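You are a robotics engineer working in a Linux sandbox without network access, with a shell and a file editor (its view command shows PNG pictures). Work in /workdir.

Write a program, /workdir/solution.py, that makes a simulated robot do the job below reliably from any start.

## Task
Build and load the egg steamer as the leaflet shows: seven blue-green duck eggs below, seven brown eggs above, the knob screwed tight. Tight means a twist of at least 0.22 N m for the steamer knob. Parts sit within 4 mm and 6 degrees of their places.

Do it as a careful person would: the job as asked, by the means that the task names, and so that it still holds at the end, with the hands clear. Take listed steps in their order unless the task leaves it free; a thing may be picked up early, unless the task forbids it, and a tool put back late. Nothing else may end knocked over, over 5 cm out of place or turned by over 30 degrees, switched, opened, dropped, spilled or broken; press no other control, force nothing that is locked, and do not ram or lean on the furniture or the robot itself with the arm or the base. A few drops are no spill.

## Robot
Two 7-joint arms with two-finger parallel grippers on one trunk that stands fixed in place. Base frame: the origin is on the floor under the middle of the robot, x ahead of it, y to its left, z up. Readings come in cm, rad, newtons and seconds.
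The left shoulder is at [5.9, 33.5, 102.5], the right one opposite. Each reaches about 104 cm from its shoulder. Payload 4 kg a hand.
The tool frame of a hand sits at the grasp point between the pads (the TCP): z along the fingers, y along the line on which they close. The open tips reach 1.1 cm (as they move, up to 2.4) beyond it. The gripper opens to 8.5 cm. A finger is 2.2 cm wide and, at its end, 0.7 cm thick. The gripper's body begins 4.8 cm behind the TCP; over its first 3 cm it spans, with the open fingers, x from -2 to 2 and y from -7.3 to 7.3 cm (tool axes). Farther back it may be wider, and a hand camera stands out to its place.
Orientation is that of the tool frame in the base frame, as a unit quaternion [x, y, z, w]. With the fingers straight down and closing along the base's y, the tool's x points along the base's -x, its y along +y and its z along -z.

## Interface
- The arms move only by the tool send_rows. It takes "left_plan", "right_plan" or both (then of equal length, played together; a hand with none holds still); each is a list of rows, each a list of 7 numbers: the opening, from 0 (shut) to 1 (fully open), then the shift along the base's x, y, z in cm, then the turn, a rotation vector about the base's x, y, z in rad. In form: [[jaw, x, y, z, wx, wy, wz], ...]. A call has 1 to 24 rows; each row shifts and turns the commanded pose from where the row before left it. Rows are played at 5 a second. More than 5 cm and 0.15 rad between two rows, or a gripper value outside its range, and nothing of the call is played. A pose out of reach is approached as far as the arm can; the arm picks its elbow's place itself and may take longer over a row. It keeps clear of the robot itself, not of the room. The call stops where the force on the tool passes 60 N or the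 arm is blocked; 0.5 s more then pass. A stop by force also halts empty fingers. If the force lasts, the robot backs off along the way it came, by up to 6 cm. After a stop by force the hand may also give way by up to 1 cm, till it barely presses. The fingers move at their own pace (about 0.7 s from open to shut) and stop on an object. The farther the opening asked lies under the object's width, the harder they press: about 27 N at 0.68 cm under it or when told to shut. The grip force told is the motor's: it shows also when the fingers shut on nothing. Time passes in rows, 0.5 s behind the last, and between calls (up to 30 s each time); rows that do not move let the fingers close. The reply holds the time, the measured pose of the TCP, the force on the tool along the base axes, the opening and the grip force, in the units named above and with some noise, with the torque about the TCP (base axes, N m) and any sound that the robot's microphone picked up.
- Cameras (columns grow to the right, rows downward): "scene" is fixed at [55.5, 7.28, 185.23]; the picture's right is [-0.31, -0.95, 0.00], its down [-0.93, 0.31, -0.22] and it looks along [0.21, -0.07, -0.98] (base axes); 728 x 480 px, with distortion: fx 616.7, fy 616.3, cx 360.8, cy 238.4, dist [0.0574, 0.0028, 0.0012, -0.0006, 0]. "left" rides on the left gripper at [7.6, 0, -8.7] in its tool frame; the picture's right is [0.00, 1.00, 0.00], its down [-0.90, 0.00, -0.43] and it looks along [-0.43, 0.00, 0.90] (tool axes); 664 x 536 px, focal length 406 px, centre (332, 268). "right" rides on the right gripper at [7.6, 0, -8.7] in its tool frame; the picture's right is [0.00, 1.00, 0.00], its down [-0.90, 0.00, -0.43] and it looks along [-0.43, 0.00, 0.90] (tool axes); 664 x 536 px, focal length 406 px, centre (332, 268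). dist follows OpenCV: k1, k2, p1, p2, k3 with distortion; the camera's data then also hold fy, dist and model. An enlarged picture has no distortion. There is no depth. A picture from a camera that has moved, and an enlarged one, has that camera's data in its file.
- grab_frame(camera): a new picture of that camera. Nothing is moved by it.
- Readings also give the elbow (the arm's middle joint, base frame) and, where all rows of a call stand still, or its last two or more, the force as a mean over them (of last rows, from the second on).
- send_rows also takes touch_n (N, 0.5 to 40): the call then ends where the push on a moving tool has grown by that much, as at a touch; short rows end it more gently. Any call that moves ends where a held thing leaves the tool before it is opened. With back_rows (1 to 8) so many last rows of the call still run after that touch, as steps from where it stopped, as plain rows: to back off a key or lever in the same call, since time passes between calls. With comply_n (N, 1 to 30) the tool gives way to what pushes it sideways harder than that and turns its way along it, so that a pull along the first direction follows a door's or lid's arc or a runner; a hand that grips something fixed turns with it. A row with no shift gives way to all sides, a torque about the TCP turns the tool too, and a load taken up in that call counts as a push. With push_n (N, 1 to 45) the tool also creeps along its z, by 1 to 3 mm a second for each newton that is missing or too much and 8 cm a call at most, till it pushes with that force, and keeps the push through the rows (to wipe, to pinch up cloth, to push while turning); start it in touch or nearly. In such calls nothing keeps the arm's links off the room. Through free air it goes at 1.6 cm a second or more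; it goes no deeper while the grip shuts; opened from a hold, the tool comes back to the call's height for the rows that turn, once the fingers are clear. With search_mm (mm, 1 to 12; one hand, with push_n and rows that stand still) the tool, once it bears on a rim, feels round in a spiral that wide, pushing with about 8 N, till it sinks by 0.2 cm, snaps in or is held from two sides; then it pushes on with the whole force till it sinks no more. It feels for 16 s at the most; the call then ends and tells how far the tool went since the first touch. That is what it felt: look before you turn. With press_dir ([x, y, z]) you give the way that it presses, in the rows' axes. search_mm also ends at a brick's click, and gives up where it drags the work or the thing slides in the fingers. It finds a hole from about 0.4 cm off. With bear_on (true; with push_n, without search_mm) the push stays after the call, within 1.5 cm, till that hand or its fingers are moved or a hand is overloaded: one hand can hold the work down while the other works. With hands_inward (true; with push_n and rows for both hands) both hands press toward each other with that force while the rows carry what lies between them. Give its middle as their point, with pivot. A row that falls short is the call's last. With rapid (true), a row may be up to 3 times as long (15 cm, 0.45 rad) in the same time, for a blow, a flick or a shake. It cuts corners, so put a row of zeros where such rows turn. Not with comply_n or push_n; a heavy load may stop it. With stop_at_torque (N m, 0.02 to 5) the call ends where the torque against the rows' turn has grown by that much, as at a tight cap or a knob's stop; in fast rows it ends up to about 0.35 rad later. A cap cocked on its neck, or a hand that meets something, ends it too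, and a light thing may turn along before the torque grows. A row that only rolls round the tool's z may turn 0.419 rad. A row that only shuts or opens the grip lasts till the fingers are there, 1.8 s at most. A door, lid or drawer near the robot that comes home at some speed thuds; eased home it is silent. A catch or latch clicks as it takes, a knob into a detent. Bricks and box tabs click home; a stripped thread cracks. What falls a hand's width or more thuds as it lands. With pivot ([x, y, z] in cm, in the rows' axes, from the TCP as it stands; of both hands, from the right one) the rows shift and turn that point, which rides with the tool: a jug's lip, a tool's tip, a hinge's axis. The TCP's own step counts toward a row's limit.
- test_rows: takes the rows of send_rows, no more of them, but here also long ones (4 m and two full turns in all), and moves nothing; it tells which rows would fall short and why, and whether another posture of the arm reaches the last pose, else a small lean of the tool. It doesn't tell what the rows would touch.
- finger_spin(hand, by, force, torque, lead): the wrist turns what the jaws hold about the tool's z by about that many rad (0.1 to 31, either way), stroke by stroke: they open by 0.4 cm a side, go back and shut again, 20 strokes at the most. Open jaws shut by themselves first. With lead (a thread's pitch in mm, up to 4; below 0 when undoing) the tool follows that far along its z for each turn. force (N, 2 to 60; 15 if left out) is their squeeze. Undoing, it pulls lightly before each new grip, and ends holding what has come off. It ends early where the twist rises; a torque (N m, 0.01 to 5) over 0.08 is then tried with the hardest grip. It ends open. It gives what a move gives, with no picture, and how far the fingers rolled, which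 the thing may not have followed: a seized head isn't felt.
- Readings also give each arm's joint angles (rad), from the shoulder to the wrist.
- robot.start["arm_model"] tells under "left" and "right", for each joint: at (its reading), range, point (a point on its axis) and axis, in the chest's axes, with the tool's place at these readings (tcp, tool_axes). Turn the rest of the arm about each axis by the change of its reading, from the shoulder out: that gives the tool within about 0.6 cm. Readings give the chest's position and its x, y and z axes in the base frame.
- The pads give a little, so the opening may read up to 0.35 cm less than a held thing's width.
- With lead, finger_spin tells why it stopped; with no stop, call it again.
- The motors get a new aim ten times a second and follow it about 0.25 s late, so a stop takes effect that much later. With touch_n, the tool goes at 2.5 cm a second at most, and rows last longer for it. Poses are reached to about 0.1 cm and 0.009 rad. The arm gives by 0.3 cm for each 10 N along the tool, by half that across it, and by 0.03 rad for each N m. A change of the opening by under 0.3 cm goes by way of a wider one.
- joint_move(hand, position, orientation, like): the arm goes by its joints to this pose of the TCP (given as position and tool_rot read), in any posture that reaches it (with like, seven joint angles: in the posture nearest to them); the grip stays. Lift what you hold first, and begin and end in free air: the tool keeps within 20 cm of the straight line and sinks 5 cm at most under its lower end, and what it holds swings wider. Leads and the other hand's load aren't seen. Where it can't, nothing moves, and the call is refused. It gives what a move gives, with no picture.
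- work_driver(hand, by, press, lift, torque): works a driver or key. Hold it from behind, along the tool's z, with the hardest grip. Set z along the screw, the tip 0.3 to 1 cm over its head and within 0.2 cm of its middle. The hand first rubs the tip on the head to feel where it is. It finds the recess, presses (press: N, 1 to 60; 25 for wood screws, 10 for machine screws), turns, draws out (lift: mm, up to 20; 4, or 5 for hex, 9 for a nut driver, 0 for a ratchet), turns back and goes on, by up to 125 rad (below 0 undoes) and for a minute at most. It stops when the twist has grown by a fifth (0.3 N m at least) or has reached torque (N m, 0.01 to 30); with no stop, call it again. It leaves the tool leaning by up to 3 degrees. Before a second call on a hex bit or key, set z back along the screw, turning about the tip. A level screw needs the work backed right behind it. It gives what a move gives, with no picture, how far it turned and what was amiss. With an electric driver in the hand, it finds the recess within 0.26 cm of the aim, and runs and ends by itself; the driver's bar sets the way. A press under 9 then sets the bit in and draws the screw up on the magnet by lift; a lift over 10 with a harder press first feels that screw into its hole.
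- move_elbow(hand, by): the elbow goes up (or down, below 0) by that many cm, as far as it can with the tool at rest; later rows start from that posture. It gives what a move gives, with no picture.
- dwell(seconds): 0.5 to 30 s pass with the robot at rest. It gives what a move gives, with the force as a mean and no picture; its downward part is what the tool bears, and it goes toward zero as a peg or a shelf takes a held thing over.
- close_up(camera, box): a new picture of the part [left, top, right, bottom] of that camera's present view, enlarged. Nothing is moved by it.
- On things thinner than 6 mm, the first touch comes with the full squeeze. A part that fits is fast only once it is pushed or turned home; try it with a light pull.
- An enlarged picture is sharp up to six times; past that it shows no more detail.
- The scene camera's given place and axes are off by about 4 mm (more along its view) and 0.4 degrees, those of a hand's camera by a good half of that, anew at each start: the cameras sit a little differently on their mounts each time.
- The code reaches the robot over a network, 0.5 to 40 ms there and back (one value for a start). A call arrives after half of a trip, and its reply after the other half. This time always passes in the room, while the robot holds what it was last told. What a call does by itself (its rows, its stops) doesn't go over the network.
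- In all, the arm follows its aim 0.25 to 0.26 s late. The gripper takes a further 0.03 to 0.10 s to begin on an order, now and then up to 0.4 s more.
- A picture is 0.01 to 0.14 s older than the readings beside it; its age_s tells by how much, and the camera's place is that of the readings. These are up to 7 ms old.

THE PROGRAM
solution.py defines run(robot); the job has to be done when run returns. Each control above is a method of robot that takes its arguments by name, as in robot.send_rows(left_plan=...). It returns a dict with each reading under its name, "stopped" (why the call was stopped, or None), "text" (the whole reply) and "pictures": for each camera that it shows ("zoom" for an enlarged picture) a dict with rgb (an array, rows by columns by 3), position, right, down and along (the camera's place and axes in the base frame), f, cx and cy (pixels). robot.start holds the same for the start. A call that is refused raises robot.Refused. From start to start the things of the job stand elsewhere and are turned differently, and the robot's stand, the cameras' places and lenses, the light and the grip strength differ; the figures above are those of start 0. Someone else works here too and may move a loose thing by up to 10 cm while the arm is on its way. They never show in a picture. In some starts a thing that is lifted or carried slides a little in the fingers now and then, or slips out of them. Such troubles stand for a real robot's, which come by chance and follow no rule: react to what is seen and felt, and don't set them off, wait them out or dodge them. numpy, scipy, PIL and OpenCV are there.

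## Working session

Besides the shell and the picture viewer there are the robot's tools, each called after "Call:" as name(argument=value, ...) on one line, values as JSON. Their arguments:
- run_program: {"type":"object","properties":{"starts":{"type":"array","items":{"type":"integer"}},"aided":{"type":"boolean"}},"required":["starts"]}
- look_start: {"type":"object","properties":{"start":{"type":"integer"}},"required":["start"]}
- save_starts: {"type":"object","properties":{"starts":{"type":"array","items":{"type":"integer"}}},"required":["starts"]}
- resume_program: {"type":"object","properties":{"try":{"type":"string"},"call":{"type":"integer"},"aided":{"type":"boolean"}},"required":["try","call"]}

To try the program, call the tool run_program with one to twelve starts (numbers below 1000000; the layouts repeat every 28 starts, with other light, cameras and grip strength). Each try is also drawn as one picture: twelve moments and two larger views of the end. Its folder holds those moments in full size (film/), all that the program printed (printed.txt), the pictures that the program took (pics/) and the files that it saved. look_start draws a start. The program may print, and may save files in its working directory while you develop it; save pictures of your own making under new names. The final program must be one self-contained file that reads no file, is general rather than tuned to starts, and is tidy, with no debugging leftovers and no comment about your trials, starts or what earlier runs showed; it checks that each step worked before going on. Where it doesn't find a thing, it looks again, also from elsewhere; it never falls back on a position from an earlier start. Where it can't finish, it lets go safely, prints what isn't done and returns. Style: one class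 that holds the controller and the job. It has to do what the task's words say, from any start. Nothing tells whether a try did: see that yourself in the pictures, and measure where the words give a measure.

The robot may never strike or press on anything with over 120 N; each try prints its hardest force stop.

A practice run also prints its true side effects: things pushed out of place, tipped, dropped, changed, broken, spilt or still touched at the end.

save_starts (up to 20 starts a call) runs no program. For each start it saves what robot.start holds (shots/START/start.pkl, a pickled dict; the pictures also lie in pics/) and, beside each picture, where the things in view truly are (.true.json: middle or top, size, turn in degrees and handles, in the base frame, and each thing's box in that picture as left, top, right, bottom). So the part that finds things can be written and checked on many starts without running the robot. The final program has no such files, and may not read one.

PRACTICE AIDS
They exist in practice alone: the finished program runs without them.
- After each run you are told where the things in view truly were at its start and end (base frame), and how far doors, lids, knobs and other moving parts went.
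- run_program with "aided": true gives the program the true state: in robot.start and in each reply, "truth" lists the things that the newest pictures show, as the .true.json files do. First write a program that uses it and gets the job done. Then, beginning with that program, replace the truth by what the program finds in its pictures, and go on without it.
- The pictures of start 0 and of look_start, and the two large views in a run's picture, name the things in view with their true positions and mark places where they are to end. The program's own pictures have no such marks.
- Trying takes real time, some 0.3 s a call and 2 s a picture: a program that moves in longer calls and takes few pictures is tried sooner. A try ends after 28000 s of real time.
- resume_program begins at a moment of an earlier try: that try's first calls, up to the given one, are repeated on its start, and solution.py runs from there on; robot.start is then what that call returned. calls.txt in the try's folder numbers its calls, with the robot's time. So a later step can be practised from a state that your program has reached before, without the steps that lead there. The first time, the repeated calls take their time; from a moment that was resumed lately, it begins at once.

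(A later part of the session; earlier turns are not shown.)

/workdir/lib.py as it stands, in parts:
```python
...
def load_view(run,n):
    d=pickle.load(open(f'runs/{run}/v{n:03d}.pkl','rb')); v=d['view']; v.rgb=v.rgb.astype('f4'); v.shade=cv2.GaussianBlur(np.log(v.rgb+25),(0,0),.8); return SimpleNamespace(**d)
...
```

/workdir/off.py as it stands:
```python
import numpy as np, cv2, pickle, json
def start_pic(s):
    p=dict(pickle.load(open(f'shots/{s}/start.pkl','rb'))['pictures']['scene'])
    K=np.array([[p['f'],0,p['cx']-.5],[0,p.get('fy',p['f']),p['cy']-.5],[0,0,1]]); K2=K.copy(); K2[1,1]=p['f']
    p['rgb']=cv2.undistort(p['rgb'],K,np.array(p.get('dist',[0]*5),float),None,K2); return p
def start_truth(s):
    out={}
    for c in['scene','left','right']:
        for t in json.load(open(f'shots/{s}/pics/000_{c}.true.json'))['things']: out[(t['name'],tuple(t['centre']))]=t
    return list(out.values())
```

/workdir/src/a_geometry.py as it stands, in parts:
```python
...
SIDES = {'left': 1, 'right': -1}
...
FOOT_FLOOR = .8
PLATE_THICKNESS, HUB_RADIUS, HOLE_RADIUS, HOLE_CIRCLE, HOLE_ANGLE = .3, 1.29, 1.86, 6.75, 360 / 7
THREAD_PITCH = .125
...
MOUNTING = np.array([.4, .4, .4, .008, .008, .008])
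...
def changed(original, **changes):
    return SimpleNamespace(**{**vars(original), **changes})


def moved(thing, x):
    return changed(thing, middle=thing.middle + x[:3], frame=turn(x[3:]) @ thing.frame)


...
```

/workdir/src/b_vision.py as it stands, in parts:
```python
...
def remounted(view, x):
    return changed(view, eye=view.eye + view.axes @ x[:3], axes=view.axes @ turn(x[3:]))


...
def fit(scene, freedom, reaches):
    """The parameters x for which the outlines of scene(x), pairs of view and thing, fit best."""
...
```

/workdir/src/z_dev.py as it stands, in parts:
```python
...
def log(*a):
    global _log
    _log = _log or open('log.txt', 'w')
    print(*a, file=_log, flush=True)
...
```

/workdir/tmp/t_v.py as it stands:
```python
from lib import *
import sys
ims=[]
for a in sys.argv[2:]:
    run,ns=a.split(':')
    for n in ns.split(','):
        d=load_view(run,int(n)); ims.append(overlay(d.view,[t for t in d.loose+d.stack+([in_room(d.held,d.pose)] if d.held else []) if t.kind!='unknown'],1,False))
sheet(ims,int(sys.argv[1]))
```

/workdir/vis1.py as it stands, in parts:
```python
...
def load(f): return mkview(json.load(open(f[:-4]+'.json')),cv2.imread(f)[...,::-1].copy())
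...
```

View /workdir/runs/016_start4/film.png

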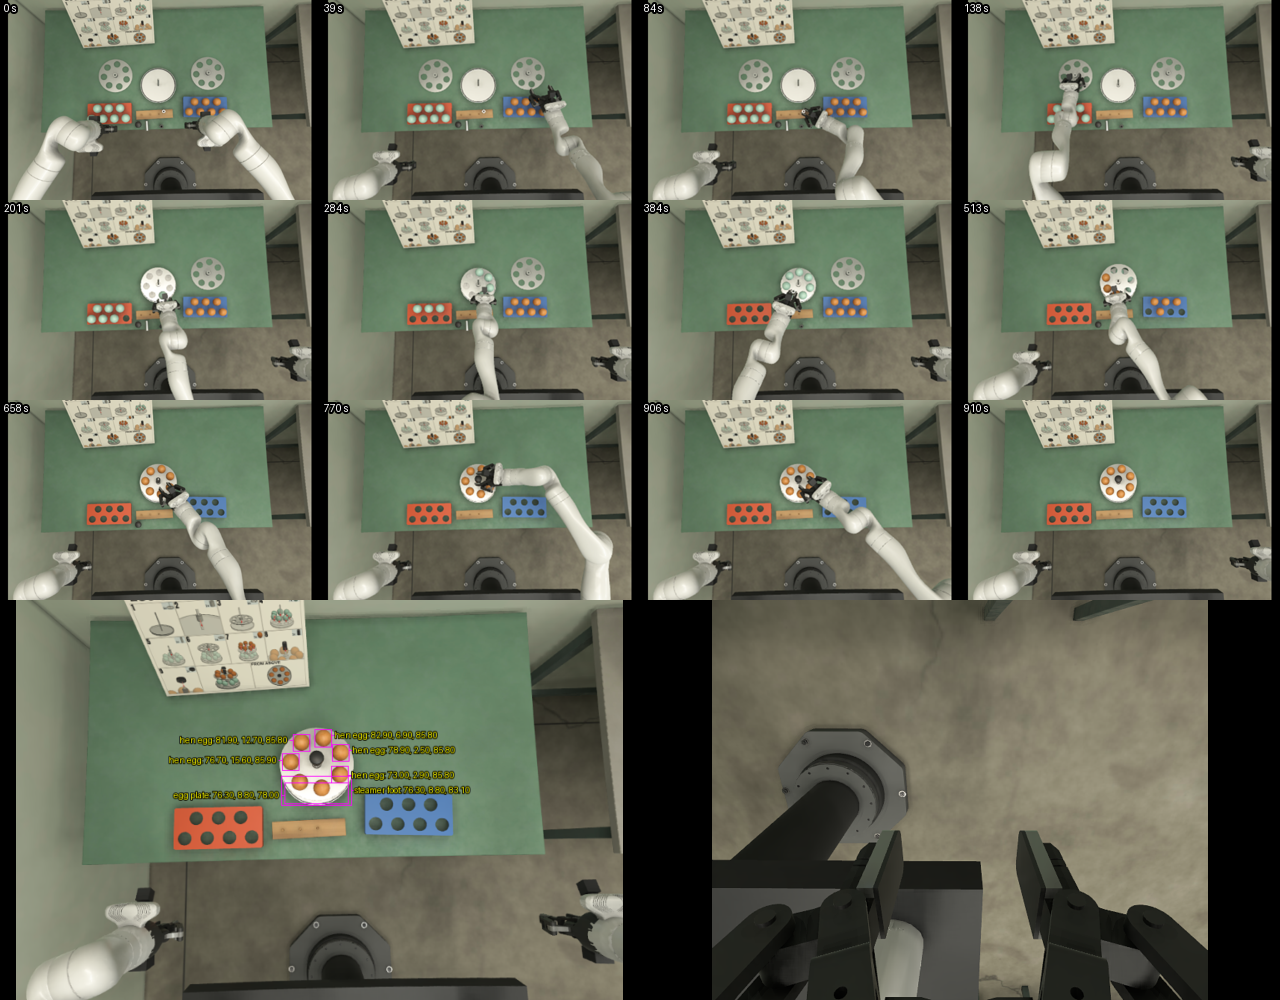

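```bash
cd /workdir; grep "^STEP" runs/016_start4/log.txt | cut -c1-60 | tr '\n' ';'; ./lg 016_start4 knob 1,26; echo ...; ./lg 016_start4 knob 1,200 | tail -16;  tail -18 runs/016_start4/log.txt; grep TROUBLE runs/016_*/log.txt
```

```text
STEP short spacer 0 t=71.6 wall=110 call=45;STEP plate 1 t=114.7 wall=170 call=63;STEP duck egg 2 t=170.5 wall=247 call=84;STEP duck egg 3 t=201.0 wall=295 call=100;STEP duck egg 4 t=231.6 wall=343 call=116;STEP duck egg 5 t=259.1 wall=390 call=132;STEP duck egg 6 t=286.7 wall=435 call=148;STEP duck egg 7 t=314.3 wall=476 call=164;STEP duck egg 8 t=341.6 wall=520 call=180;STEP long spacer 9 t=364.2 wall=554 call=196;STEP plate 10 t=399.6 wall=615 call=214;STEP hen egg 11 t=435.8 wall=677 call=233;STEP hen egg 12 t=463.1 wall=725 call=249;STEP hen egg 13 t=491.0 wall=774 call=265;STEP hen egg 14 t=517.7 wall=819 call=281;STEP hen egg 15 t=544.3 wall=868 call=297;STEP hen egg 16 t=570.5 wall=915 call=313;STEP hen egg 17 t=596.0 wall=961 call=329;STEP sleeve 18 t=624.0 wall=1009 call=349;STEP knob 19 t=658.4 wall=1076 call=366;STEP knob 19 t=658.4 wall=1076 call=366
 t=664.1 r n=11 [49.36 18.61 80.76] [25. 45. 0.] F[-0.3, 0.1, 0.8] T[-0.02, 0.04, 0.0] w5.13 q[ 1.5 1. 0.7 1.7 0.2 -0.1 -1.1] 
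 grasp knob right cost -2.71 jaw 5.1 hold [-0.57 0. 1.52] tilt 45 of 75
 view 72
 find knob score 0.73 at [53.77 20.75 75.15] d [-0.03 0. -0. ] turn [-0. 0. -4.]
 t=667.9 r n=15 [53.14 20.5 76.63] [25. 45. -0.] F[-1.6, 0.2, 0.4] T[0.01, -0.03, 0.0] w5.13 q[ 1.4 1.1 0.6 1.6 0.2 -0.1 -1. ] touch_n: 4 
 t=669.0 r n=1 [53.13 20.51 76.66] [25. 45. 0.] F[0.0, 0.9, 0.4] T[-0.02, 0.0, -0.01] w3.47 q[ 1.4 1.1 0.6 1.6 0.2 -0.1 -1. ] 
 t=670.6 r n=5 [53.13 20.48 79.69] [25. 45. -0.] F[-0.1, 0.9, -0.6] T[0.04, -0.02, 0.02] w3.47 q[ 1.4 1. 0.6 1.6 0.3 -0. -1. ] 
 t=674.5 r n=11 [72.7 1.12 96.11] [66. 45. 0.] F[-0.4, -0.2, -1.0] T[-0.01, -0.04, 0.0] w3.47 q[-0.2 1.2 -1.3 1.1 0.8 0.8 0.5] 
 view 73
 hold knob [-0.59 0. 1.55] score 0.85 -> d [ 0.11 -0.11 -0.02] turn [-0.08 0.24 -0.08]
 view 74
 find rod score 0.72 at [76.1 8.79 83.15] d [ 0.04 -0.08 -0. ] turn [-0. 0. -0.]
 t=676.8 r n=6 [75.82 8.15 95.44] [66. 45. -0.] F[0.2, -0.1, 0.1] T[0.0, -0.01, 0.01] w3.47 q[-0. 1.2 -1.2 0.9 0.8 0.8 0.5] 
 t=678.6 r n=10 [75.9 8.12 94.41] [66. 45. -0.] F[0.6, -0.9, 0.3] T[0.06, -0.01, -0.03] w3.47 q[-0. 1.2 -1.2 0.9 0.8 0.8 0.5] touch_n: 2.5 [STOP 6]
 t=683.4 r n=3 [75.9 8.12 94.41] [66. 45. 0.] F[1.0, -0.4, 0.9] T[0.09, 0.02, 0.03] w3.47 q[-0. 1.2 -1.2 0.9 0.7 0.8 0.5] push_n: 4, search_mm: 3, press_dir: [0, 0, -1] [the right tool went 
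 t=686.8 r n=14 [75.48 9.11 94.39] [-19. 45. 0.] F[4.4, 4.6, -1.9] T[-0.09, 0.12, 0.06] w3.47 q[ 0.9 1.1 0.3 0.6 0.5 1.1 -1.3] stop_at_torque: 0.15 
 t=688.5 r n=1 [75.48 9.1 94.39] [-19. 45. -0.] F[-0.8, -0.6, 0.2] T[0.01, 0.02, -0.04] w4.46 q[ 0.9 1.1 0.3 0.6 0.5 1.1 -1.2] 
 t=692.6 r n=16 [76.06 8.3 93.8 ] [81. 50. -0.] F[0.3, 0.5, 0.8] T[0.01, 0.02, -0.02] w4.46 q[ 0. 1.4 -1.5 0.6 0.8 1.1 0.9] 
 t=693.7 r n=1 [76.16 8.27 93.85] [81. 50. -0.] F[2.6, 0.4, -0.1] T[0.01, 0.04, 0.0] w3.53 q[ 0. 1.4 -1.5 0.6 0.8 1.1 0.9] 
 t=697.6 r n=15 [75.71 9.03 93.83] [-19. 50. -0.] F[0.0, 1.0, 0.0] T[-0.01, 0.0, 0.03] w3.53 q[ 1. 1.1 0.6 0.7 0.3 1. -1.3] stop_at_torque: 0.15 
 t=698.5 r n=1 [75.71 9.02 93.84] [-19. 50. -0.] F[0.7, 0.9, 0.1] T[0.02, 0.0, 0.0] w4.43 q[ 1. 1.1 0.6 0.7 0.3 1. -1.3] 
 t=702.4 r n=15 [75.98 8.37 93.76] [81. 50. -0.] F[-1.0, -0.3, 0.5] T[0.03, -0.01, -0.03] w4.43 q[ 0. 1.4 -1.5 0.6 0.7 1.1 0.9] 
 t=703.8 r n=1 [76.14 8.24 93.84] [81. 50. -0.] F[2.5, -1.9, -0.1] T[-0.03, -0.21, 0.0] w3.57 q[ 0. 1.4 -1.5 0.6 0.7 1.1 0.9] 
 t=707.6 r n=15 [75.64 9.06 93.83] [-19. 50. 0.] F[4.3, 2.8, 0.2] T[0.0, 0.01, -0.01] w3.57 q[ 1. 1.2 0.6 0.7 0.3 1. -1.3] stop_at_torque: 0.15 
 t=709.0 r n=1 [75.65 9.06 93.82] [-19. 50. 0.] F[-0.2, 0.6, 0.1] T[-0.02, 0.0, 0.0] w4.44 q[ 1. 1.2 0.6 0.7 0.3 1. -1.3] 
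...
 t=879.3 r n=15 [76.33 7.94 93.05] [81. 50. 0.] F[-0.1, -0.3, -0.3] T[0.07, 0.01, 0.04] w4.43 q[ 0. 1.3 -1. 0.6 0.2 1. 1.1] 
 t=880.3 r n=1 [76.15 8.01 93.15] [81. 50. -0.] F[-2.6, 0.6, 0.6] T[-0.03, 0.0, 0.03] w3.56 q[ 0. 1.3 -1. 0.6 0.2 1. 1.1] 
 t=884.0 r n=15 [75.5 9.1 93.12] [-19. 50. 0.] F[-5.7, 1.5, -0.3] T[0.18, 0.15, -0.04] w3.56 q[ 1.1 1.2 1. 0.7 -0.2 1. -1.1] stop_at_torque: 0.15 
 t=885.3 r n=1 [75.51 9.1 93.14] [-19. 50. 0.] F[0.3, 0.4, -0.6] T[0.0, -0.02, -0.01] w4.38 q[ 1.1 1.2 1. 0.7 -0.2 1. -1.1] 
 t=889.2 r n=15 [76.15 7.95 92.95] [81. 50. 0.] F[-0.2, 0.1, 0.3] T[0.0, 0.0, -0.04] w4.38 q[ 0. 1.3 -1. 0.6 0.2 1. 1.1] 
 t=890.8 r n=1 [76.16 7.98 93.02] [81. 50. -0.] F[-2.3, 1.4, -0.3] T[-0.04, -0.06, 0.02] w3.56 q[ 0. 1.3 -1. 0.6 0.2 1. 1.1] 
 t=894.6 r n=15 [75.47 9.09 93. ] [-18. 50. 0.] F[-1.1, 1.2, -0.1] T[-0.11, 0.02, -0.18] w3.56 q[ 1.1 1.2 1. 0.8 -0.2 0.9 -1. ] stop_at_torque: 0.15 [STOP 15]
 t=895.6 r n=1 [75.47 9.09 93. ] [-18. 50. 0.] F[0.0, 1.0, -0.1] T[0.01, 0.01, -0.02] w4.5 q[ 1.1 1.2 1. 0.8 -0.2 0.9 -1. ] 
 t=898.6 r n=11 [75.86 8.39 93.2 ] [51. 50. 0.] F[-0.5, 0.0, -0.1] T[0.02, -0.02, 0.01] w4.5 q[ 0.1 1. -0.6 1.2 0.1 0.3 0.5] 
 t=899.8 r n=1 [75.89 8.35 93.2 ] [51. 50. -0.] F[1.1, -0.6, -1.0] T[0.03, 0.0, 0.0] w3.49 q[ 0.1 1. -0.6 1.2 0.1 0.3 0.5] 
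 t=903.0 r n=24 [75.83 8.4 93.2 ] [44. 50. -0.] F[0.5, -0.9, 0.8] T[0.17, 0.06, -0.06] w3.49 q[ 0.2 0.9 -0.4 1.3 0. 0.2 0.4] stop_at_torque: 0.34 [STOP 6]
 t=903.9 r n=1 [75.82 8.41 93.2 ] [44. 50. -0.] F[0.5, 0.2, -0.1] T[0.0, 0.02, 0.01] w4.94 q[ 0.2 0.9 -0.4 1.3 0. 0.2 0.4] 
 t=905.6 r n=6 [72.61 5.27 98.62] [44. 50. -0.] F[0.0, -0.3, -0.1] T[-0.03, 0.0, -0.01] w4.94 q[ 0.2 0.8 -0.5 1.4 0. 0.2 0.4] 
 t=905.6 grab_frame scene
 t=910.4 r n=18 [ 37.92 -43.18 97.96] [0. 0. 0.] F[-0.2, -0.1, 0.8] T[-0.01, 0.0, 0.0] w4.94 q[-0.3 0.1 0.1 1.9 -0. 1.1 0.3] 
 t=910.4 grab_frame scene
  t=910.4 send_ r n=18 [ 37.92 -43.18  97.96] [0. 0. 0.] F[-0.2, -0.1, 0.8] T[-0.01, 0.0, 0.0] w4.94 g0.1 q[-0.3  0.1  0.1  1.9 -0.   1.1  0.3]  
  t=910.4 grab_frame scene
    T steamer foot [76.3, 8.8, 83.1] yaw -94.0 tilt 0
    T short spacer [76.3, 8.8, 75.9] yaw -22.0 tilt 0
    T duck egg [81.6, 13.1, 78.7] yaw -152.0 tilt 89
    T duck egg [79.2, 2.6, 78.7] yaw 71.0 tilt 89
    T duck egg [82.9, 7.3, 78.7] yaw -82.0 tilt 91
    T duck egg [76.3, 15.6, 78.8] yaw -27.0 tilt 91
    T duck egg [71.0, 13.1, 78.7] yaw 106.0 tilt 90
    T duck egg [69.6, 7.3, 78.7] yaw 112.0 tilt 90
    T duck egg [73.3, 2.7, 78.7] yaw 22.0 tilt 91
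    T egg plate [76.3, 8.8, 78.0] yaw -129.0 tilt 0
    T long spacer [76.3, 8.8, 81.7] yaw 44.0 tilt 0
    T hen egg [82.9, 6.9, 85.8] yaw -49.0 tilt 90
    T hen egg [76.7, 15.6, 85.9] yaw 49.0 tilt 90
    T hen egg [81.9, 12.7, 85.8] yaw -60.0 tilt 90
    T hen egg [78.9, 2.5, 85.8] yaw 53.0 tilt 90
    T hen egg [73.0, 2.9, 85.8] yaw 127.0 tilt 92
runs/016_start0/log.txt:TROUBLE RuntimeError: the duck egg is not where it was expected last fit duck egg [78.78  0.61 78.76] 0.5 ['do_job', 'do_step', 'load_egg', 'find']
runs/016_start1/log.txt:TROUBLE RuntimeError: the duck egg is not where it was expected last fit duck egg [69.18  1.04 78.74] 0.48 ['do_job', 'do_step', 'load_egg', 'find']
runs/016_start11/log.txt:TROUBLE RuntimeError: the plate is not where it was expected last fit plate [76.59  0.18 77.99] 0.39 ['do_job', 'do_step', 'load_egg', 'review_plate', 'find']
```

```bash
cd /workdir && awk '/^STEP hen egg 17/{on=1} /^STEP knob/{on=0} on' runs/016_start4/log.txt | grep "find plate\|T egg plate\|T hen egg\|T duck egg \[82\|STEP" | cut -c1-150; grep "find rod\|hold .*spacer\|hold plate\|hold sleeve" runs/016_start*/log.txt | cut -c10-170;  ./lg 016_start11 "hen egg 17"; ls runs/016_start11/v*.pkl | tail -1;  ./py tmp/t_v.py 3 016_start11:$(ls runs/016_start11/v*.pkl | tail -1 | sed 's/.*v0*//; s/.pkl//') 016_start4:66 016_start0:$(ls runs/016_start0/v*.pkl | tail -1 | sed 's/.*v0*//; s/.pkl//')
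```

```text
STEP hen egg 17 t=596.0 wall=961 call=329
    find plate score 0.60 at [76.11  8.85 78.  ] d [ 0.06  0.02 -0.  ] turn [ 0.52 -1.54 -8.38]
    find plate score 0.88 at [76.06  8.91 85.47] d [-0.05  0.06 -0.03] turn [ 0.47 -2.42  2.66]
    T duck egg [82.8, 7.4, 78.8] yaw -76.0 tilt 91
    T egg plate [76.2, 8.8, 78.0] yaw -128.0 tilt 0
    T hen egg [82.8, 7.0, 85.9] yaw -70.0 tilt 91
    T hen egg [76.6, 15.6, 85.8] yaw 49.0 tilt 91
    T hen egg [81.8, 12.8, 85.9] yaw -39.0 tilt 90
    T hen egg [78.9, 2.6, 85.9] yaw 40.0 tilt 90
    T hen egg [73.0, 2.9, 85.9] yaw 162.0 tilt 91
STEP sleeve 18 t=624.0 wall=1009 call=349
    T duck egg [82.8, 7.4, 78.8] yaw -77.0 tilt 91
    T egg plate [76.2, 8.8, 78.0] yaw -128.0 tilt 0
    T hen egg [82.8, 7.0, 85.9] yaw -64.0 tilt 91
    T hen egg [76.6, 15.6, 85.9] yaw 53.0 tilt 91
    T hen egg [81.8, 12.8, 85.9] yaw -32.0 tilt 90
    T hen egg [78.9, 2.6, 85.8] yaw 49.0 tilt 90
    T hen egg [73.0, 2.9, 85.9] yaw 157.0 tilt 91
start0/log.txt:    hold short spacer [-0.31  0.    1.94] score 0.71 -> d [-0.08 -0.03  0.17] turn [-0.04 -0.59 -0.06]
start0/log.txt:    find rod score 0.76 at [85.07  2.91 83.15] d [-0.14 -0.02 -0.  ] turn [0. 0. 0.]
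start0/log.txt:    hold plate [-0.7   0.    2.03] score 0.77 -> d [-0.09 -0.02  0.09] turn [ 0.12  0.05 -0.02]
start0/log.txt:    find rod score 0.65 at [85.    2.98 83.15] d [-0.07  0.07 -0.  ] turn [ 0. -0. -0.]
start1/log.txt:    hold short spacer [-0.16  0.    2.43] score 0.74 -> d [-0.04 -0.12  0.16] turn [-0.46 -0.08 -0.59]
start1/log.txt:    find rod score 0.67 at [75.72  3.04 83.15] d [-0.05  0.05 -0.  ] turn [0. 0. 0.]
start1/log.txt:    hold plate [-0.68  0.    2.06] score 0.42 -> d [0. 0. 0.] turn [0. 0. 0.]
start1/log.txt:    find rod score 0.69 at [75.53  3.05 83.15] d [-0.19  0.01 -0.  ] turn [ 0. -0. -0.]
start11/log.txt:    hold short spacer [0.06 0.   2.47] score 0.74 -> d [-0.16 -0.12  0.26] turn [ 0.03 -0.14  0.04]
start11/log.txt:    find rod score 0.74 at [76.61  0.73 83.15] d [-0.06  0.04 -0.  ] turn [0. 0. 0.]
start11/log.txt:    hold plate [-0.82  0.    2.13] score 0.81 -> d [-0.01 -0.1   0.08] turn [ 0.16 -0.05 -0.08]
start11/log.txt:    find rod score 0.73 at [76.52  0.72 83.15] d [-0.1  -0.01 -0.  ] turn [ 0. -0.  0.]
start11/log.txt:    hold long spacer [-0.98  0.    2.65] score 0.81 -> d [ 0.02 -0.08  0.23] turn [-0.13 -0.33 -0.16]
start11/log.txt:    find rod score 0.83 at [76.64  0.7  83.15] d [ 0.01 -0.01 -0.  ] turn [ 0. -0.  0.]
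start11/log.txt:    hold plate [-0.77  0.    1.98] score 0.87 -> d [-0.01  0.09  0.18] turn [-0.62  0.05  0.58]
start11/log.txt:    find rod score 0.68 at [76.52  0.47 83.15] d [-0.12 -0.23 -0.  ] turn [ 0. -0. -0.]
start4/log.txt:    hold short spacer [-0.37  0.    1.96] score 0.74 -> d [-0.   -0.12  0.23] turn [ 0.12 -0.64  0.16]
start4/log.txt:    find rod score 0.70 at [76.09  8.9  83.15] d [-0.04 -0.11 -0.  ] turn [-0.  0.  0.]
start4/log.txt:    hold plate [-0.86  0.    2.02] score 0.81 -> d [ 0.04 -0.03  0.17] turn [ 1.86  0.06 -1.87]
start4/log.txt:    find rod score 0.71 at [76.    8.94 83.15] d [-0.09  0.04 -0.  ] turn [ 0. -0.  0.]
start4/log.txt:    hold long spacer [-0.67  0.    2.7 ] score 0.75 -> d [-0.28 -0.03  0.15] turn [0.24 0.   0.3 ]
start4/log.txt:    find rod score 0.76 at [76.07  8.94 83.15] d [ 0.01  0.05 -0.  ] turn [ 0. -0.  0.]
start4/log.txt:    hold plate [-0.86  0.    2.08] score 0.86 -> d [-0.05 -0.15  0.12] turn [-0.39  0.11  0.27]
start4/log.txt:    find rod score 0.61 at [76.    8.84 83.15] d [-0.07 -0.1   0.  ] turn [ 0. -0. -0.]
start4/log.txt:    hold sleeve [-0.65  0.    2.26] score 0.73 -> d [ 0.02 -0.11  0.05] turn [-0.17 -0.43 -0.22]
start4/log.txt:    find rod score 0.85 at [76.06  8.87 83.15] d [-0.01 -0.04 -0.  ] turn [-0.  0. -0.]
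start4/log.txt:    find rod score 0.72 at [76.1   8.79 83.15] d [ 0.04 -0.08 -0.  ] turn [-0.  0. -0.]
STEP hen egg 17 t=609.7 wall=1002 call=371
 t=614.6 r n=11 [ 60.76 -11.28 85.73] [46. 78. 0.] F[1.2, -0.2, 0.5] T[0.02, 0.03, 0.03] w4.86 q[ 0.5 1.2 0.7 2.2 0.6 -1.8 -0.4] 
 view 66
TROUBLE RuntimeError: the plate is not where it was expected last fit plate [76.59 0.18 77.99] 0.39 [do_job, do_step, load_egg, review_plate, find]
 t=614.6 grab_frame scene
runs/016_start11/v066.pkl
```

View /workdir/tmp/m1.png

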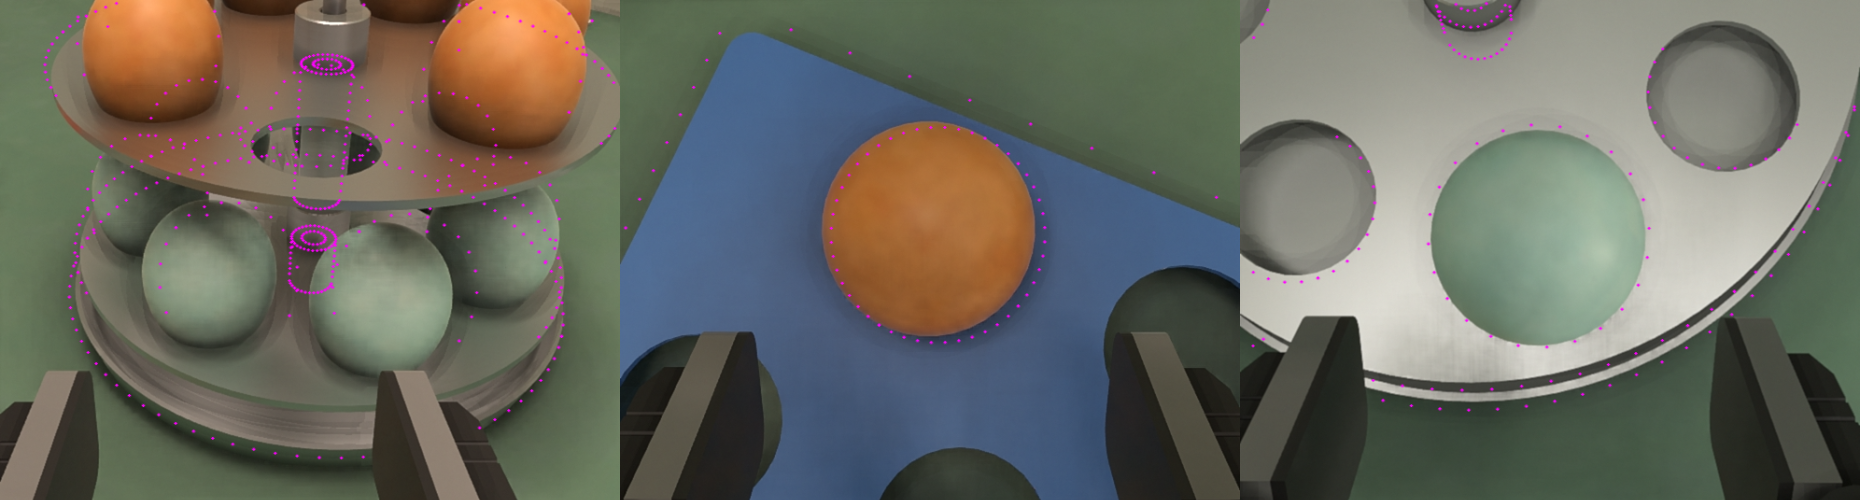

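```bash
cd /workdir && for s in 4 11; do grep "find plate\|find .* egg\|hold .* egg\|^STEP" runs/016_start$s/log.txt | sed 's/ at \[[^]]*\]//; s/ wall.*//; s/hold \(.*egg\) \[[^]]*\]/hold/; s/  */ /g; s/find //; s/score //' | awk '/^STEP/{printf "\n%s %s:", $2,$4; next}{printf "%s |", $0}' | sed 's/\(egg [0-9.]* d \[[^]]*\]\) turn \[[^]]*\]/\1/g; s/duck egg/E/g; s/hen egg/E/g' | grep "^duck\|^hen" | cut -c1-220; done; ./lg 016_start4 "hen egg 13"
```

```text
duck 2: E 0.98 d [-0.05 -0.03 -0. ] | plate 0.90 d [ 0.14 0.03 -0.03] turn [0.08 0.24 0.53] | hold 0.77 -> d [-0.03 0.03 0.19] turn [ 0.04 -0.01 0.03] | E 0.56 d [-0.19 0.11 -0. ] |
duck 3: E 0.97 d [ 0.03 0.2 -0. ] | plate 0.88 d [-0.03 -0.04 -0. ] turn [ 1.42 -2.86 -2.3 ] | hold 0.82 -> d [-0.07 0.02 0.16] turn [ 0.04 -0.03 0.03] | E 0.96 d [-0.08 0.09 -0. ] |
duck 4: E 0.98 d [-0.11 -0.11 -0. ] | plate 0.82 d [-0.03 0.01 -0.02] turn [ 0. 0.36 -1.34] | hold 0.77 -> d [0.01 0.02 0.17] turn [ 0.01 -0.01 0.01] | E 0.70 d [-0.15 0.2 -0. ] |
duck 5: E 0.98 d [-0.06 0.03 -0. ] | plate 0.79 d [ 0.01 0.02 -0. ] turn [ 0.93 -1.86 -2.86] | hold 0.75 -> d [-0.07 -0.01 0.16] turn [0.08 0.03 0.06] | E 0.65 d [-0.25 0.23 -0. ] |
duck 6: E 0.98 d [-0.16 -0.09 -0. ] | plate 0.81 d [-0.02 -0.03 -0.01] turn [ 0.89 -1.96 -3.42] | hold 0.81 -> d [-0.05 0.02 0.21] turn [ 0. -0.01 0. ] | E 0.93 d [-0.06 0.12 -0. ] |
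duck 7: E 0.98 d [-0.17 0. -0. ] | plate 0.74 d [-0. -0. -0.01] turn [ 0.1 0.31 -1.91] | hold 0.73 -> d [-0.04 0.03 0.22] turn [0.09 0.04 0.06] | E 0.61 d [-0.15 0.07 -0. ] |
duck 8: E 0.97 d [-0.2 0.11 -0. ] | plate 0.74 d [-0.02 -0.05 -0.02] turn [ 1.13 -2.13 -2.03] | hold 0.79 -> d [-0.02 0.01 0.15] turn [ 0. -0.06 0. ] | E 0.94 d [-0. 0.03 -0. ] |
hen 11: E 0.97 d [-0.04 -0.1 -0. ] | plate 0.84 d [ 0.09 0.1 -0.03] turn [-0.06 -0.04 -0. ] | hold 0.85 -> d [-0.03 -0.11 0.15] turn [-0.01 -0.01 -0. ] | E 0.86 d [-0.04 -0.09 -0. ] |
hen 12: E 0.97 d [ 0.06 0.1 -0. ] | plate 0.89 d [-0.01 -0.07 0.01] turn [-0.19 -3.11 0.84] | hold 0.77 -> d [ 0.02 -0.11 0.2 ] turn [-0.05 -0.03 -0.03] | E 0.99 d [ 0.02 -0.08 0. ] |
hen 13: E 0.97 d [-0.05 -0.01 -0. ] | plate 0.88 d [ 0.04 -0. -0.01] turn [0.08 0.06 1.63] | hold 0.85 -> d [ 0.03 -0.09 0.19] turn [0.03 0.04 0.02] | E 0.99 d [-0.11 -0.16 -0. ] |
hen 14: E 0.97 d [ 0.03 0.1 -0. ] | plate 0.89 d [-0.02 -0.04 -0. ] turn [ 0.14 -1.77 2.21] | hold 0.76 -> d [ 0.04 -0.06 0.16] turn [-0.03 0.1 -0.02] | E 0.99 d [-0. 0.03 -0. ] |
hen 15: E 0.97 d [ 0.03 0.09 -0. ] | plate 0.87 d [0.01 0.02 0.01] turn [-0.12 -0.48 0.81] | hold 0.83 -> d [-0.03 -0.1 0.14] turn [-0.07 0. -0.05] | E 0.98 d [-0.11 -0.15 -0. ] |
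hen 16: E 0.97 d [ 0.05 0.17 -0. ] | plate 0.86 d [-0.05 -0.01 0.01] turn [-1.56 -1.5 2.57] | hold 0.80 -> d [-0.05 -0.12 0.11] turn [-0.03 -0. -0.02] | E 0.98 d [-0.06 -0.14 -0. ] |
hen 17: plate 0.60 d [ 0.06 0.02 -0. ] turn [ 0.52 -1.54 -8.38] | E 0.97 d [ 0.05 0.22 -0. ] | plate 0.88 d [-0.05 0.06 -0.03] turn [ 0.47 -2.42 2.66] | hold 0.85 -> d [ 0.06 -0.08 0.14] turn [-0.01 0. -0.01] | E 0.98 d 
duck 2: E 0.98 d [-0.01 0.02 -0. ] | plate 0.90 d [ 0.16 -0.06 -0.04] turn [0.01 0.24 0.1 ] | hold 0.77 -> d [-0.05 -0.11 0.21] turn [-0.03 0.07 -0.02] | E 0.53 d [-0.04 -0.16 -0. ] |
duck 3: E 0.97 d [-0.05 0. -0. ] | plate 0.89 d [0.01 0.07 0.02] turn [ 1. -2.81 0.46] | hold 0.72 -> d [-0.03 -0.11 0.13] turn [-0.05 -0.03 -0.03] | E 0.97 d [-0.05 -0.08 -0. ] |
duck 4: E 0.98 d [ 0.02 0.01 -0. ] | plate 0.82 d [-0.03 -0.03 -0. ] turn [-0.23 -0.3 -0.72] | hold 0.73 -> d [-0.06 -0.12 0.18] turn [0.02 0.07 0.01] | E 0.92 d [-0.03 -0.04 -0. ] |
duck 5: E 0.98 d [-0.01 0.04 -0. ] | plate 0.80 d [0.04 0.03 0.01] turn [ 0.63 -0.41 -0.28] | hold 0.80 -> d [-0.01 -0.14 0.16] turn [0.02 0.02 0.01] | E 0.61 d [-0.09 0.08 -0. ] |
duck 6: E 0.98 d [ 0.06 0.06 -0. ] | plate 0.82 d [-0.02 -0. 0. ] turn [ 1.34 -2.21 -1.83] | hold 0.69 -> d [-0.07 -0.11 0.1 ] turn [0.04 0.01 0.03] | E 0.93 d [-0.05 -0.04 -0. ] |
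duck 7: E 0.97 d [ 0.1 0.26 -0. ] | plate 0.76 d [-0.01 -0.01 0. ] turn [ 0.61 -0.67 -0.73] | hold 0.70 -> d [-0.03 -0.12 0.17] turn [-0.08 -0.07 -0.06] | E 0.71 d [-0.06 0.05 -0. ] |
duck 8: E 0.97 d [ 0.12 0.28 -0. ] | plate 0.76 d [-0.02 -0. -0.02] turn [ 0.36 -1.37 -1.47] | hold 0.70 -> d [-0.06 -0.13 0.12] turn [0.06 0.02 0.05] | E 0.81 d [-0.06 -0.02 -0. ] |
hen 11: E 0.97 d [-0.03 -0. -0. ] | plate 0.90 d [ 0.2 -0.02 -0.03] turn [-0.03 0.1 -0.34] | hold 0.84 -> d [-0.11 0.09 0.15] turn [ 0.01 -0.06 0.01] | E 0.91 d [-0.15 0.06 -0. ] |
hen 12: E 0.97 d [ 0.09 -0.12 -0. ] | plate 0.87 d [-0.05 0.07 -0.01] turn [-1.21 -2.66 0.7 ] | hold 0.82 -> d [-0.02 0.06 0.23] turn [-0.04 -0.05 -0.03] | E 0.99 d [-0.13 -0.18 -0. ] |
hen 13: E 0.97 d [ 0.09 -0.07 -0. ] | plate 0.89 d [-0.01 0.02 -0.03] turn [ 0.22 -0.69 2.34] | hold 0.79 -> d [-0.04 0.08 0.17] turn [0.01 0.01 0. ] | E 0.99 d [-0.05 -0.04 -0. ] |
hen 14: E 0.97 d [ 0.17 -0.36 -0. ] | plate 0.90 d [ 0.01 -0.05 0. ] turn [-0.47 -1.04 0.66] | hold 0.73 -> d [0.01 0.05 0.18] turn [ 0.03 -0.11 0.02] | E 0.98 d [-0.12 -0.05 -0. ] |
hen 15: E 0.97 d [ 0.34 -0.32 -0. ] | plate 0.88 d [-0.05 0.02 -0.03] turn [-0.89 -1.95 1.4 ] | hold 0.82 -> d [-0.04 0.07 0.13] turn [ 0.02 -0.06 0.01] | E 0.99 d [-0.13 -0.13 -0. ] |
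hen 16: E 0.97 d [ 0.38 -0.56 0. ] | plate 0.87 d [-0.05 -0. -0.05] turn [-0.55 -0.82 1.94] | hold 0.86 -> d [0.01 0.08 0.21] turn [-0.01 0.01 -0. ] | E 0.98 d [-0.08 -0.13 -0. ] |
hen 17:
STEP hen egg 13 t=491.0 wall=774 call=265
 t=495.9 r n=12 [ 56.8 -22.64 84.01] [38. 35. 0.] F[-0.2, -0.1, -0.5] T[0.07, 0.0, 0.01] w5.28 q[-0.4 0.7 -0.6 2.1 0.5 -0. 0.2] 
 grasp hen egg right cost -1.57 jaw 5.2 hold [-0.49 0. 1.63] tilt 35 of 70
 view 53
 find hen egg score 0.97 at [ 59.96 -20.26 77.45] d [-0.05 -0.01 -0. ] turn [ 0. -0. 4.]
 t=499.7 r n=15 [ 59.63 -20.62 79. ] [38. 35. 0.] F[-0.4, 0.0, -0.2] T[0.04, 0.02, 0.0] w5.28 q[-0.3 0.8 -0.5 2. 0.4 -0.1 0.2] touch_n: 4 
 t=500.8 r n=1 [ 59.65 -20.62 79.01] [38. 35. 0.] F[0.5, 0.1, 0.0] T[0.0, -0.01, -0.01] w4.29 q[-0.3 0.8 -0.5 2. 0.4 -0.1 0.2] 
 t=502.4 r n=5 [ 59.69 -20.55 82. ] [38. 35. 0.] F[0.0, 0.0, -1.0] T[-0.01, -0.01, -0.01] w4.29 q[-0.3 0.7 -0.5 2. 0.4 -0. 0.2] 
 t=505.5 r n=10 [67.05 0.77 93.92] [63. 34. -4.] F[0.7, -1.5, -0.5] T[0.02, 0.01, -0.01] w4.29 q[-0. 0.9 -0.8 1.3 0.4 0.6 0.4] 
 offset 20 cost 1.50
 view 54
 find plate score 0.88 at [76.11 8.86 85.49] d [ 0.04 -0. -0.01] turn [0.08 0.06 1.63]
 hold hen egg [-0.51 0. 1.55] score 0.85 -> d [ 0.03 -0.09 0.19] turn [0.03 0.04 0.02]
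 t=507.7 r n=6 [70.99 3.81 90.52] [65. 33. -3.] F[-0.2, 1.5, -1.5] T[-0.04, 0.03, 0.0] w4.29 q[ 0. 1. -0.8 1.1 0.5 0.7 0.5] 
 t=509.8 r n=8 [70.92 3.79 88.01] [65. 33. -3.] F[0.5, -1.0, -1.9] T[0.02, -0.02, 0.02] w4.29 q[ 0. 1. -0.8 1.2 0.5 0.7 0.5] touch_n: 4 
 t=513.3 r n=10 [68.94 10.02 88.05] [11. 33. -3.] F[-0.2, 0.1, 0.8] T[-0.01, -0.02, -0.04] w4.29 q[ 0.8 0.9 0.1 1.1 0.5 0.7 -0.8] touch_n: 7 
 t=515.0 r n=6 [68.99 9.93 87.45] [11. 33. -3.] F[0.3, -0.4, -0.3] T[-0.01, 0.0, 0.0] w4.29 q[ 0.8 0.9 0.1 1.1 0.5 0.7 -0.9] touch_n: 3 
 t=516.0 r n=1 [68.97 9.98 87.46] [11. 33. -3.] F[1.5, -0.3, 0.2] T[0.03, -0.02, -0.04] w4.89 q[ 0.8 0.9 0.1 1.1 0.5 0.7 -0.9] 
 t=517.7 r n=6 [65.65 9.68 94. ] [11. 33. -3.] F[-0.4, -0.2, 0.1] T[0.02, 0.02, 0.0] w4.89 q[ 0.8 0.8 0.1 1.2 0.4 0.8 -0.8] 
 view 55
 find hen egg score 0.99 at [69.37 9.95 85.88] d [-0.11 -0.16 -0. ] turn [ 0. -0. 0.86]
```

```bash
cd /workdir && for s in 0 1 4 11; do grep "comply_n\|search_mm\|'touch_n': 2.5" runs/016_start$s/log.txt | sed "s/send_ //; s/'stopped in row \([0-9]*\)[^]]*/STOP \1/; s/ w[0-9.]* g[0-9.]* q\[[^]]*\]//; s/  */ /g; s/[{}']//g; s/touch_n: //; s/, comply_n.*2/c/" | cut -c1-130; echo; done | head -60
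```

```text
 t=116.3 r n=10 [83.85 2.28 94.46] [25. 52. -0.] F[0.9, 0.8, 0.4] T[-0.01, 0.04, 0.0] 2.5 [STOP 7]
 t=127.8 r n=3 [83.84 2.37 86.47] [25. 53. -1.] F[-1.1, 0.0, -0.3] T[0.02, 0.03, -0.03] push_n: 4, search_mm: 3, press_dir: [0, 0,
 t=132.2 r n=14 [83.84 2.39 77.93] [25. 53. -1.] F[-0.4, 0.4, 0.3] T[0.01, 0.0, 0.0] 7c 
 t=161.6 l n=10 [83.85 3.36 95.07] [-21. 52. 0.] F[-0.1, 0.0, 0.8] T[-0.05, -0.04, -0.04] 2.5 [STOP 6]
 t=170.4 l n=3 [84.14 3.31 87.11] [-22. 50. 0.] F[0.4, 0.0, -1.7] T[-0.02, 0.01, 0.03] push_n: 4, search_mm: 3, press_dir: [0, 0, 
 t=173.9 l n=11 [84.1 3.32 80.39] [-22. 50. -0.] F[0.2, -0.4, -0.9] T[0.02, 0.03, -0.01] 7c 

 t=113.1 r n=10 [74.12 2.12 93.69] [27. 52. 0.] F[0.8, 0.5, -0.2] T[-0.02, 0.0, -0.02] 2.5 [STOP 10]
 t=123.6 r n=3 [74.17 2.22 85.72] [27. 52. 0.] F[-0.8, 0.7, -1.1] T[0.0, 0.0, 0.04] push_n: 4, search_mm: 3, press_dir: [0, 0, -1]
 t=127.5 r n=12 [74.13 2.24 78.08] [27. 52. 0.] F[-0.3, -0.3, 0.9] T[0.0, 0.0, -0.01] 7c 
 t=155.7 l n=10 [74.41 3.62 94.91] [-23. 52. -0.] F[1.6, -1.4, -2.4] T[-0.05, 0.0, -0.01] 2.5 [STOP 5]
 t=169.2 l n=3 [74.58 3.52 87.09] [-24. 49. 1.] F[-0.4, -0.4, -1.7] T[0.01, 0.0, -0.04] push_n: 4, search_mm: 3, press_dir: [0, 0,
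 t=172.7 l n=11 [74.56 3.52 80.24] [-24. 49. 1.] F[-0.6, -1.1, -2.0] T[0.01, 0.03, -0.01] 7c 

 t=92.2 r n=10 [74.88 8.07 94.6 ] [32. 53. -0.] F[0.4, 0.7, -0.4] T[-0.02, -0.01, -0.03] 2.5 [STOP 7]
 t=104.7 r n=3 [74.88 8.07 89.14] [31. 53. -0.] F[3.0, 1.4, 1.2] T[0.02, -0.05, -0.03] push_n: 4, search_mm: 3, press_dir: [0, 0, 
 t=110.1 r n=17 [74.89 8.06 77.88] [31. 53. -0.] F[1.9, 2.3, 0.3] T[0.0, -0.04, 0.01] 7c 
 t=150.2 l n=10 [74.98 9.29 94.76] [-20. 52. 0.] F[0.4, 0.4, -1.4] T[0.0, 0.02, -0.02] 2.5 [STOP 7]
 t=162.5 l n=3 [75.07 9.31 86.74] [-19. 51. -0.] F[0.5, 0.0, -2.2] T[-0.01, 0.02, 0.0] push_n: 4, search_mm: 3, press_dir: [0, 0, 
 t=165.9 l n=11 [75.09 9.27 80.46] [-19. 51. -0.] F[-0.8, 0.5, -2.2] T[0.01, 0.02, -0.03] 7c 
 t=389.5 l n=10 [74.47 9.47 96.22] [-19. 52. -1.] F[-0.2, 0.8, -0.2] T[-0.02, -0.02, 0.0] 2.5 
 t=394.9 l n=17 [74.52 9.45 84.74] [-19. 52. -1.] F[-0.5, 0.4, 0.8] T[0.02, 0.01, 0.01] 7c 
 t=424.2 r n=10 [75.14 8.19 94.31] [31. 52. 0.] F[-0.3, -0.1, -2.3] T[0.0, 0.02, -0.02] 2.5 [STOP 9]
 t=431.8 r n=3 [75.19 8.23 87.45] [31. 52. 0.] F[-0.4, -0.2, 0.6] T[-0.01, 0.02, 0.02] push_n: 4, search_mm: 3, press_dir: [0, 0, 
 t=646.6 r n=10 [74.76 7.97 96.42] [31. 52. 1.] F[0.0, 0.8, 0.0] T[0.03, 0.01, 0.02] 2.5 [STOP 5]
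 t=654.1 r n=3 [74.97 8.04 90.61] [31. 53. 1.] F[0.3, 0.5, 0.1] T[-0.03, -0.01, -0.01] push_n: 4, search_mm: 3, press_dir: [0, 0, 
 t=678.6 r n=10 [75.9 8.12 94.41] [66. 45. -0.] F[0.6, -0.9, 0.3] T[0.06, -0.01, -0.03] 2.5 [STOP 6]
 t=683.4 r n=3 [75.9 8.12 94.41] [66. 45. 0.] F[1.0, -0.4, 0.9] T[0.09, 0.02, 0.03] push_n: 4, search_mm: 3, press_dir: [0, 0, -1]

 t=119.2 l n=10 [74.74 1.5 93.83] [-25. 52. -0.] F[1.4, 0.7, 0.2] T[0.02, -0.04, 0.0] 2.5 [STOP 10]
 t=130.5 l n=3 [74.85 1.59 85.82] [-24. 50. -3.] F[0.7, 1.9, -1.2] T[0.02, -0.03, -0.02] push_n: 4, search_mm: 3, press_dir: [0, 0
 t=134.5 l n=13 [74.85 1.63 78.13] [-24. 50. -3.] F[-0.2, 0.2, -0.4] T[-0.06, 0.04, 0.01] 7c 
 t=157.9 l n=10 [75.54 1.1 94.18] [-25. 52. 0.] F[0.8, 0.7, -2.3] T[0.03, 0.04, 0.0] 2.5 [STOP 10]
 t=169.8 l n=3 [75.65 1.19 86.24] [-24. 52. -2.] F[0.1, 0.3, -2.4] T[0.04, 0.04, 0.02] push_n: 4, search_mm: 3, press_dir: [0, 0, 
 t=173.0 l n=10 [75.59 1.17 80.41] [-24. 52. -2.] F[0.9, 0.7, -1.0] T[0.06, 0.03, 0.0] 7c 
 t=392.2 l n=10 [75.09 1.29 96.09] [-26. 52. 1.] F[-0.2, 0.2, 0.6] T[0.03, 0.02, 0.02] 2.5 
 t=397.7 l n=17 [75.15 1.35 84.62] [-26. 52. 1.] F[0.7, -0.8, 0.6] T[0.0, 0.01, 0.0] 7c 
 t=431.1 r n=10 [75.38 -0.01 95.12] [26. 52. -1.] F[0.6, 0.4, -0.2] T[-0.01, 0.01, 0.01] 2.5 [STOP 6]
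 t=435.2 r n=3 [75.63 0.05 93.5 ] [26. 53. -0.] F[0.5, 0.7, 0.7] T[0.02, 0.02, 0.0] push_n: 4, search_mm: 3, press_dir: [0, 0, -1]
 t=436.3 r n=10 [75.6 0.03 93.49] [26. 53. -0.] F[0.8, -0.2, 0.1] T[0.03, 0.01, -0.01] 7c [STOP 3]
 t=439.5 r n=10 [75.58 0.03 87.89] [26. 53. -0.] F[-0.8, 0.1, -1.0] T[-0.03, 0.03, 0.04] 7c 
```

```bash
cd /workdir && cat > tmp/t_ba.py <<'E'
from lib import *
import lib, re
G=lib.__dict__
base=dict(R=9.75,C=6.75,H=1.86)
_out=outline
def outline2(t,eye):
    if hasattr(t,'dims'):
        G['HOLE_CIRCLE']=6.75+t.dims[1]; G['HOLE_RADIUS']=1.86+t.dims[2]; t=changed(t,radius=9.75+t.dims[0])
    return _out(t,eye)
G['outline']=outline2
for run in ('016_start0','016_start1','016_start4','016_start11'):
    st=pickle.load(open(sorted(glob.glob(f'runs/{run}/state_1_*'))[0],'rb'))
    L=open(f'runs/{run}/log.txt').read()
    picks=[(int(n),h) for h,n in re.findall(r'grasp plate (\w+) .*\n.*\n  view (\d+)',L)]
    for n,h in picks:
        cal=[load_view(run,k).view for k in ((2,3,4) if h=='left' else (5,6,7))]
        cal=[remounted(v,st['mounts'][h]) for v in cal]
        d=load_view(run,n); views=cal+[d.view]
        plate=min([t for t in st['loose'] if t.kind=='plate'],key=lambda t:-t.middle[1]*SIDES[h])
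        sc=lambda x:[(remounted(v,x[:6]),changed(moved(plate,x[6:12]),dims=x[12:])) for v in views]
        x=fit(sc,np.r_[MOUNTING,1,1,.3,.001,.001,.2,.2,.2,.2],[.2,.15,.1,.08,.06,.06])
        print(run,h,'dmount',x[:3],np.degrees(x[3:6]),'plate',x[6:9],'dims',x[12:].round(3))
E
./py tmp/t_ba.py
```

```text
016_start0 left dmount [ 0.   -0.09 -0.2 ] [-0.12  0.   -0.03] plate [ 0.03  0.01 -0.05] dims [0.08 0.06 0.02]
016_start1 left dmount [-0.05  0.   -0.02] [0.1  0.08 0.08] plate [ 0.09  0.02 -0.11] dims [0.04 0.04 0.02]
016_start4 left dmount [ 0.08 -0.02 -0.1 ] [ 0.01 -0.13 -0.19] plate [ 0.04 -0.   -0.05] dims [0.05 0.04 0.02]
016_start4 right dmount [ 0.13 -0.01 -0.1 ] [ 0.03 -0.23 -0.27] plate [ 0.05 -0.01 -0.07] dims [0.05 0.05 0.02]
016_start11 left dmount [ 0.07 -0.04 -0.16] [-0.02 -0.11 -0.2 ] plate [ 0.04  0.01 -0.06] dims [0.07 0.06 0.02]
016_start11 right dmount [-0.03 -0.2  -0.16] [-0.29  0.05 -0.08] plate [ 0.07 -0.01 -0.09] dims [0.07 0.06 0.02]
```

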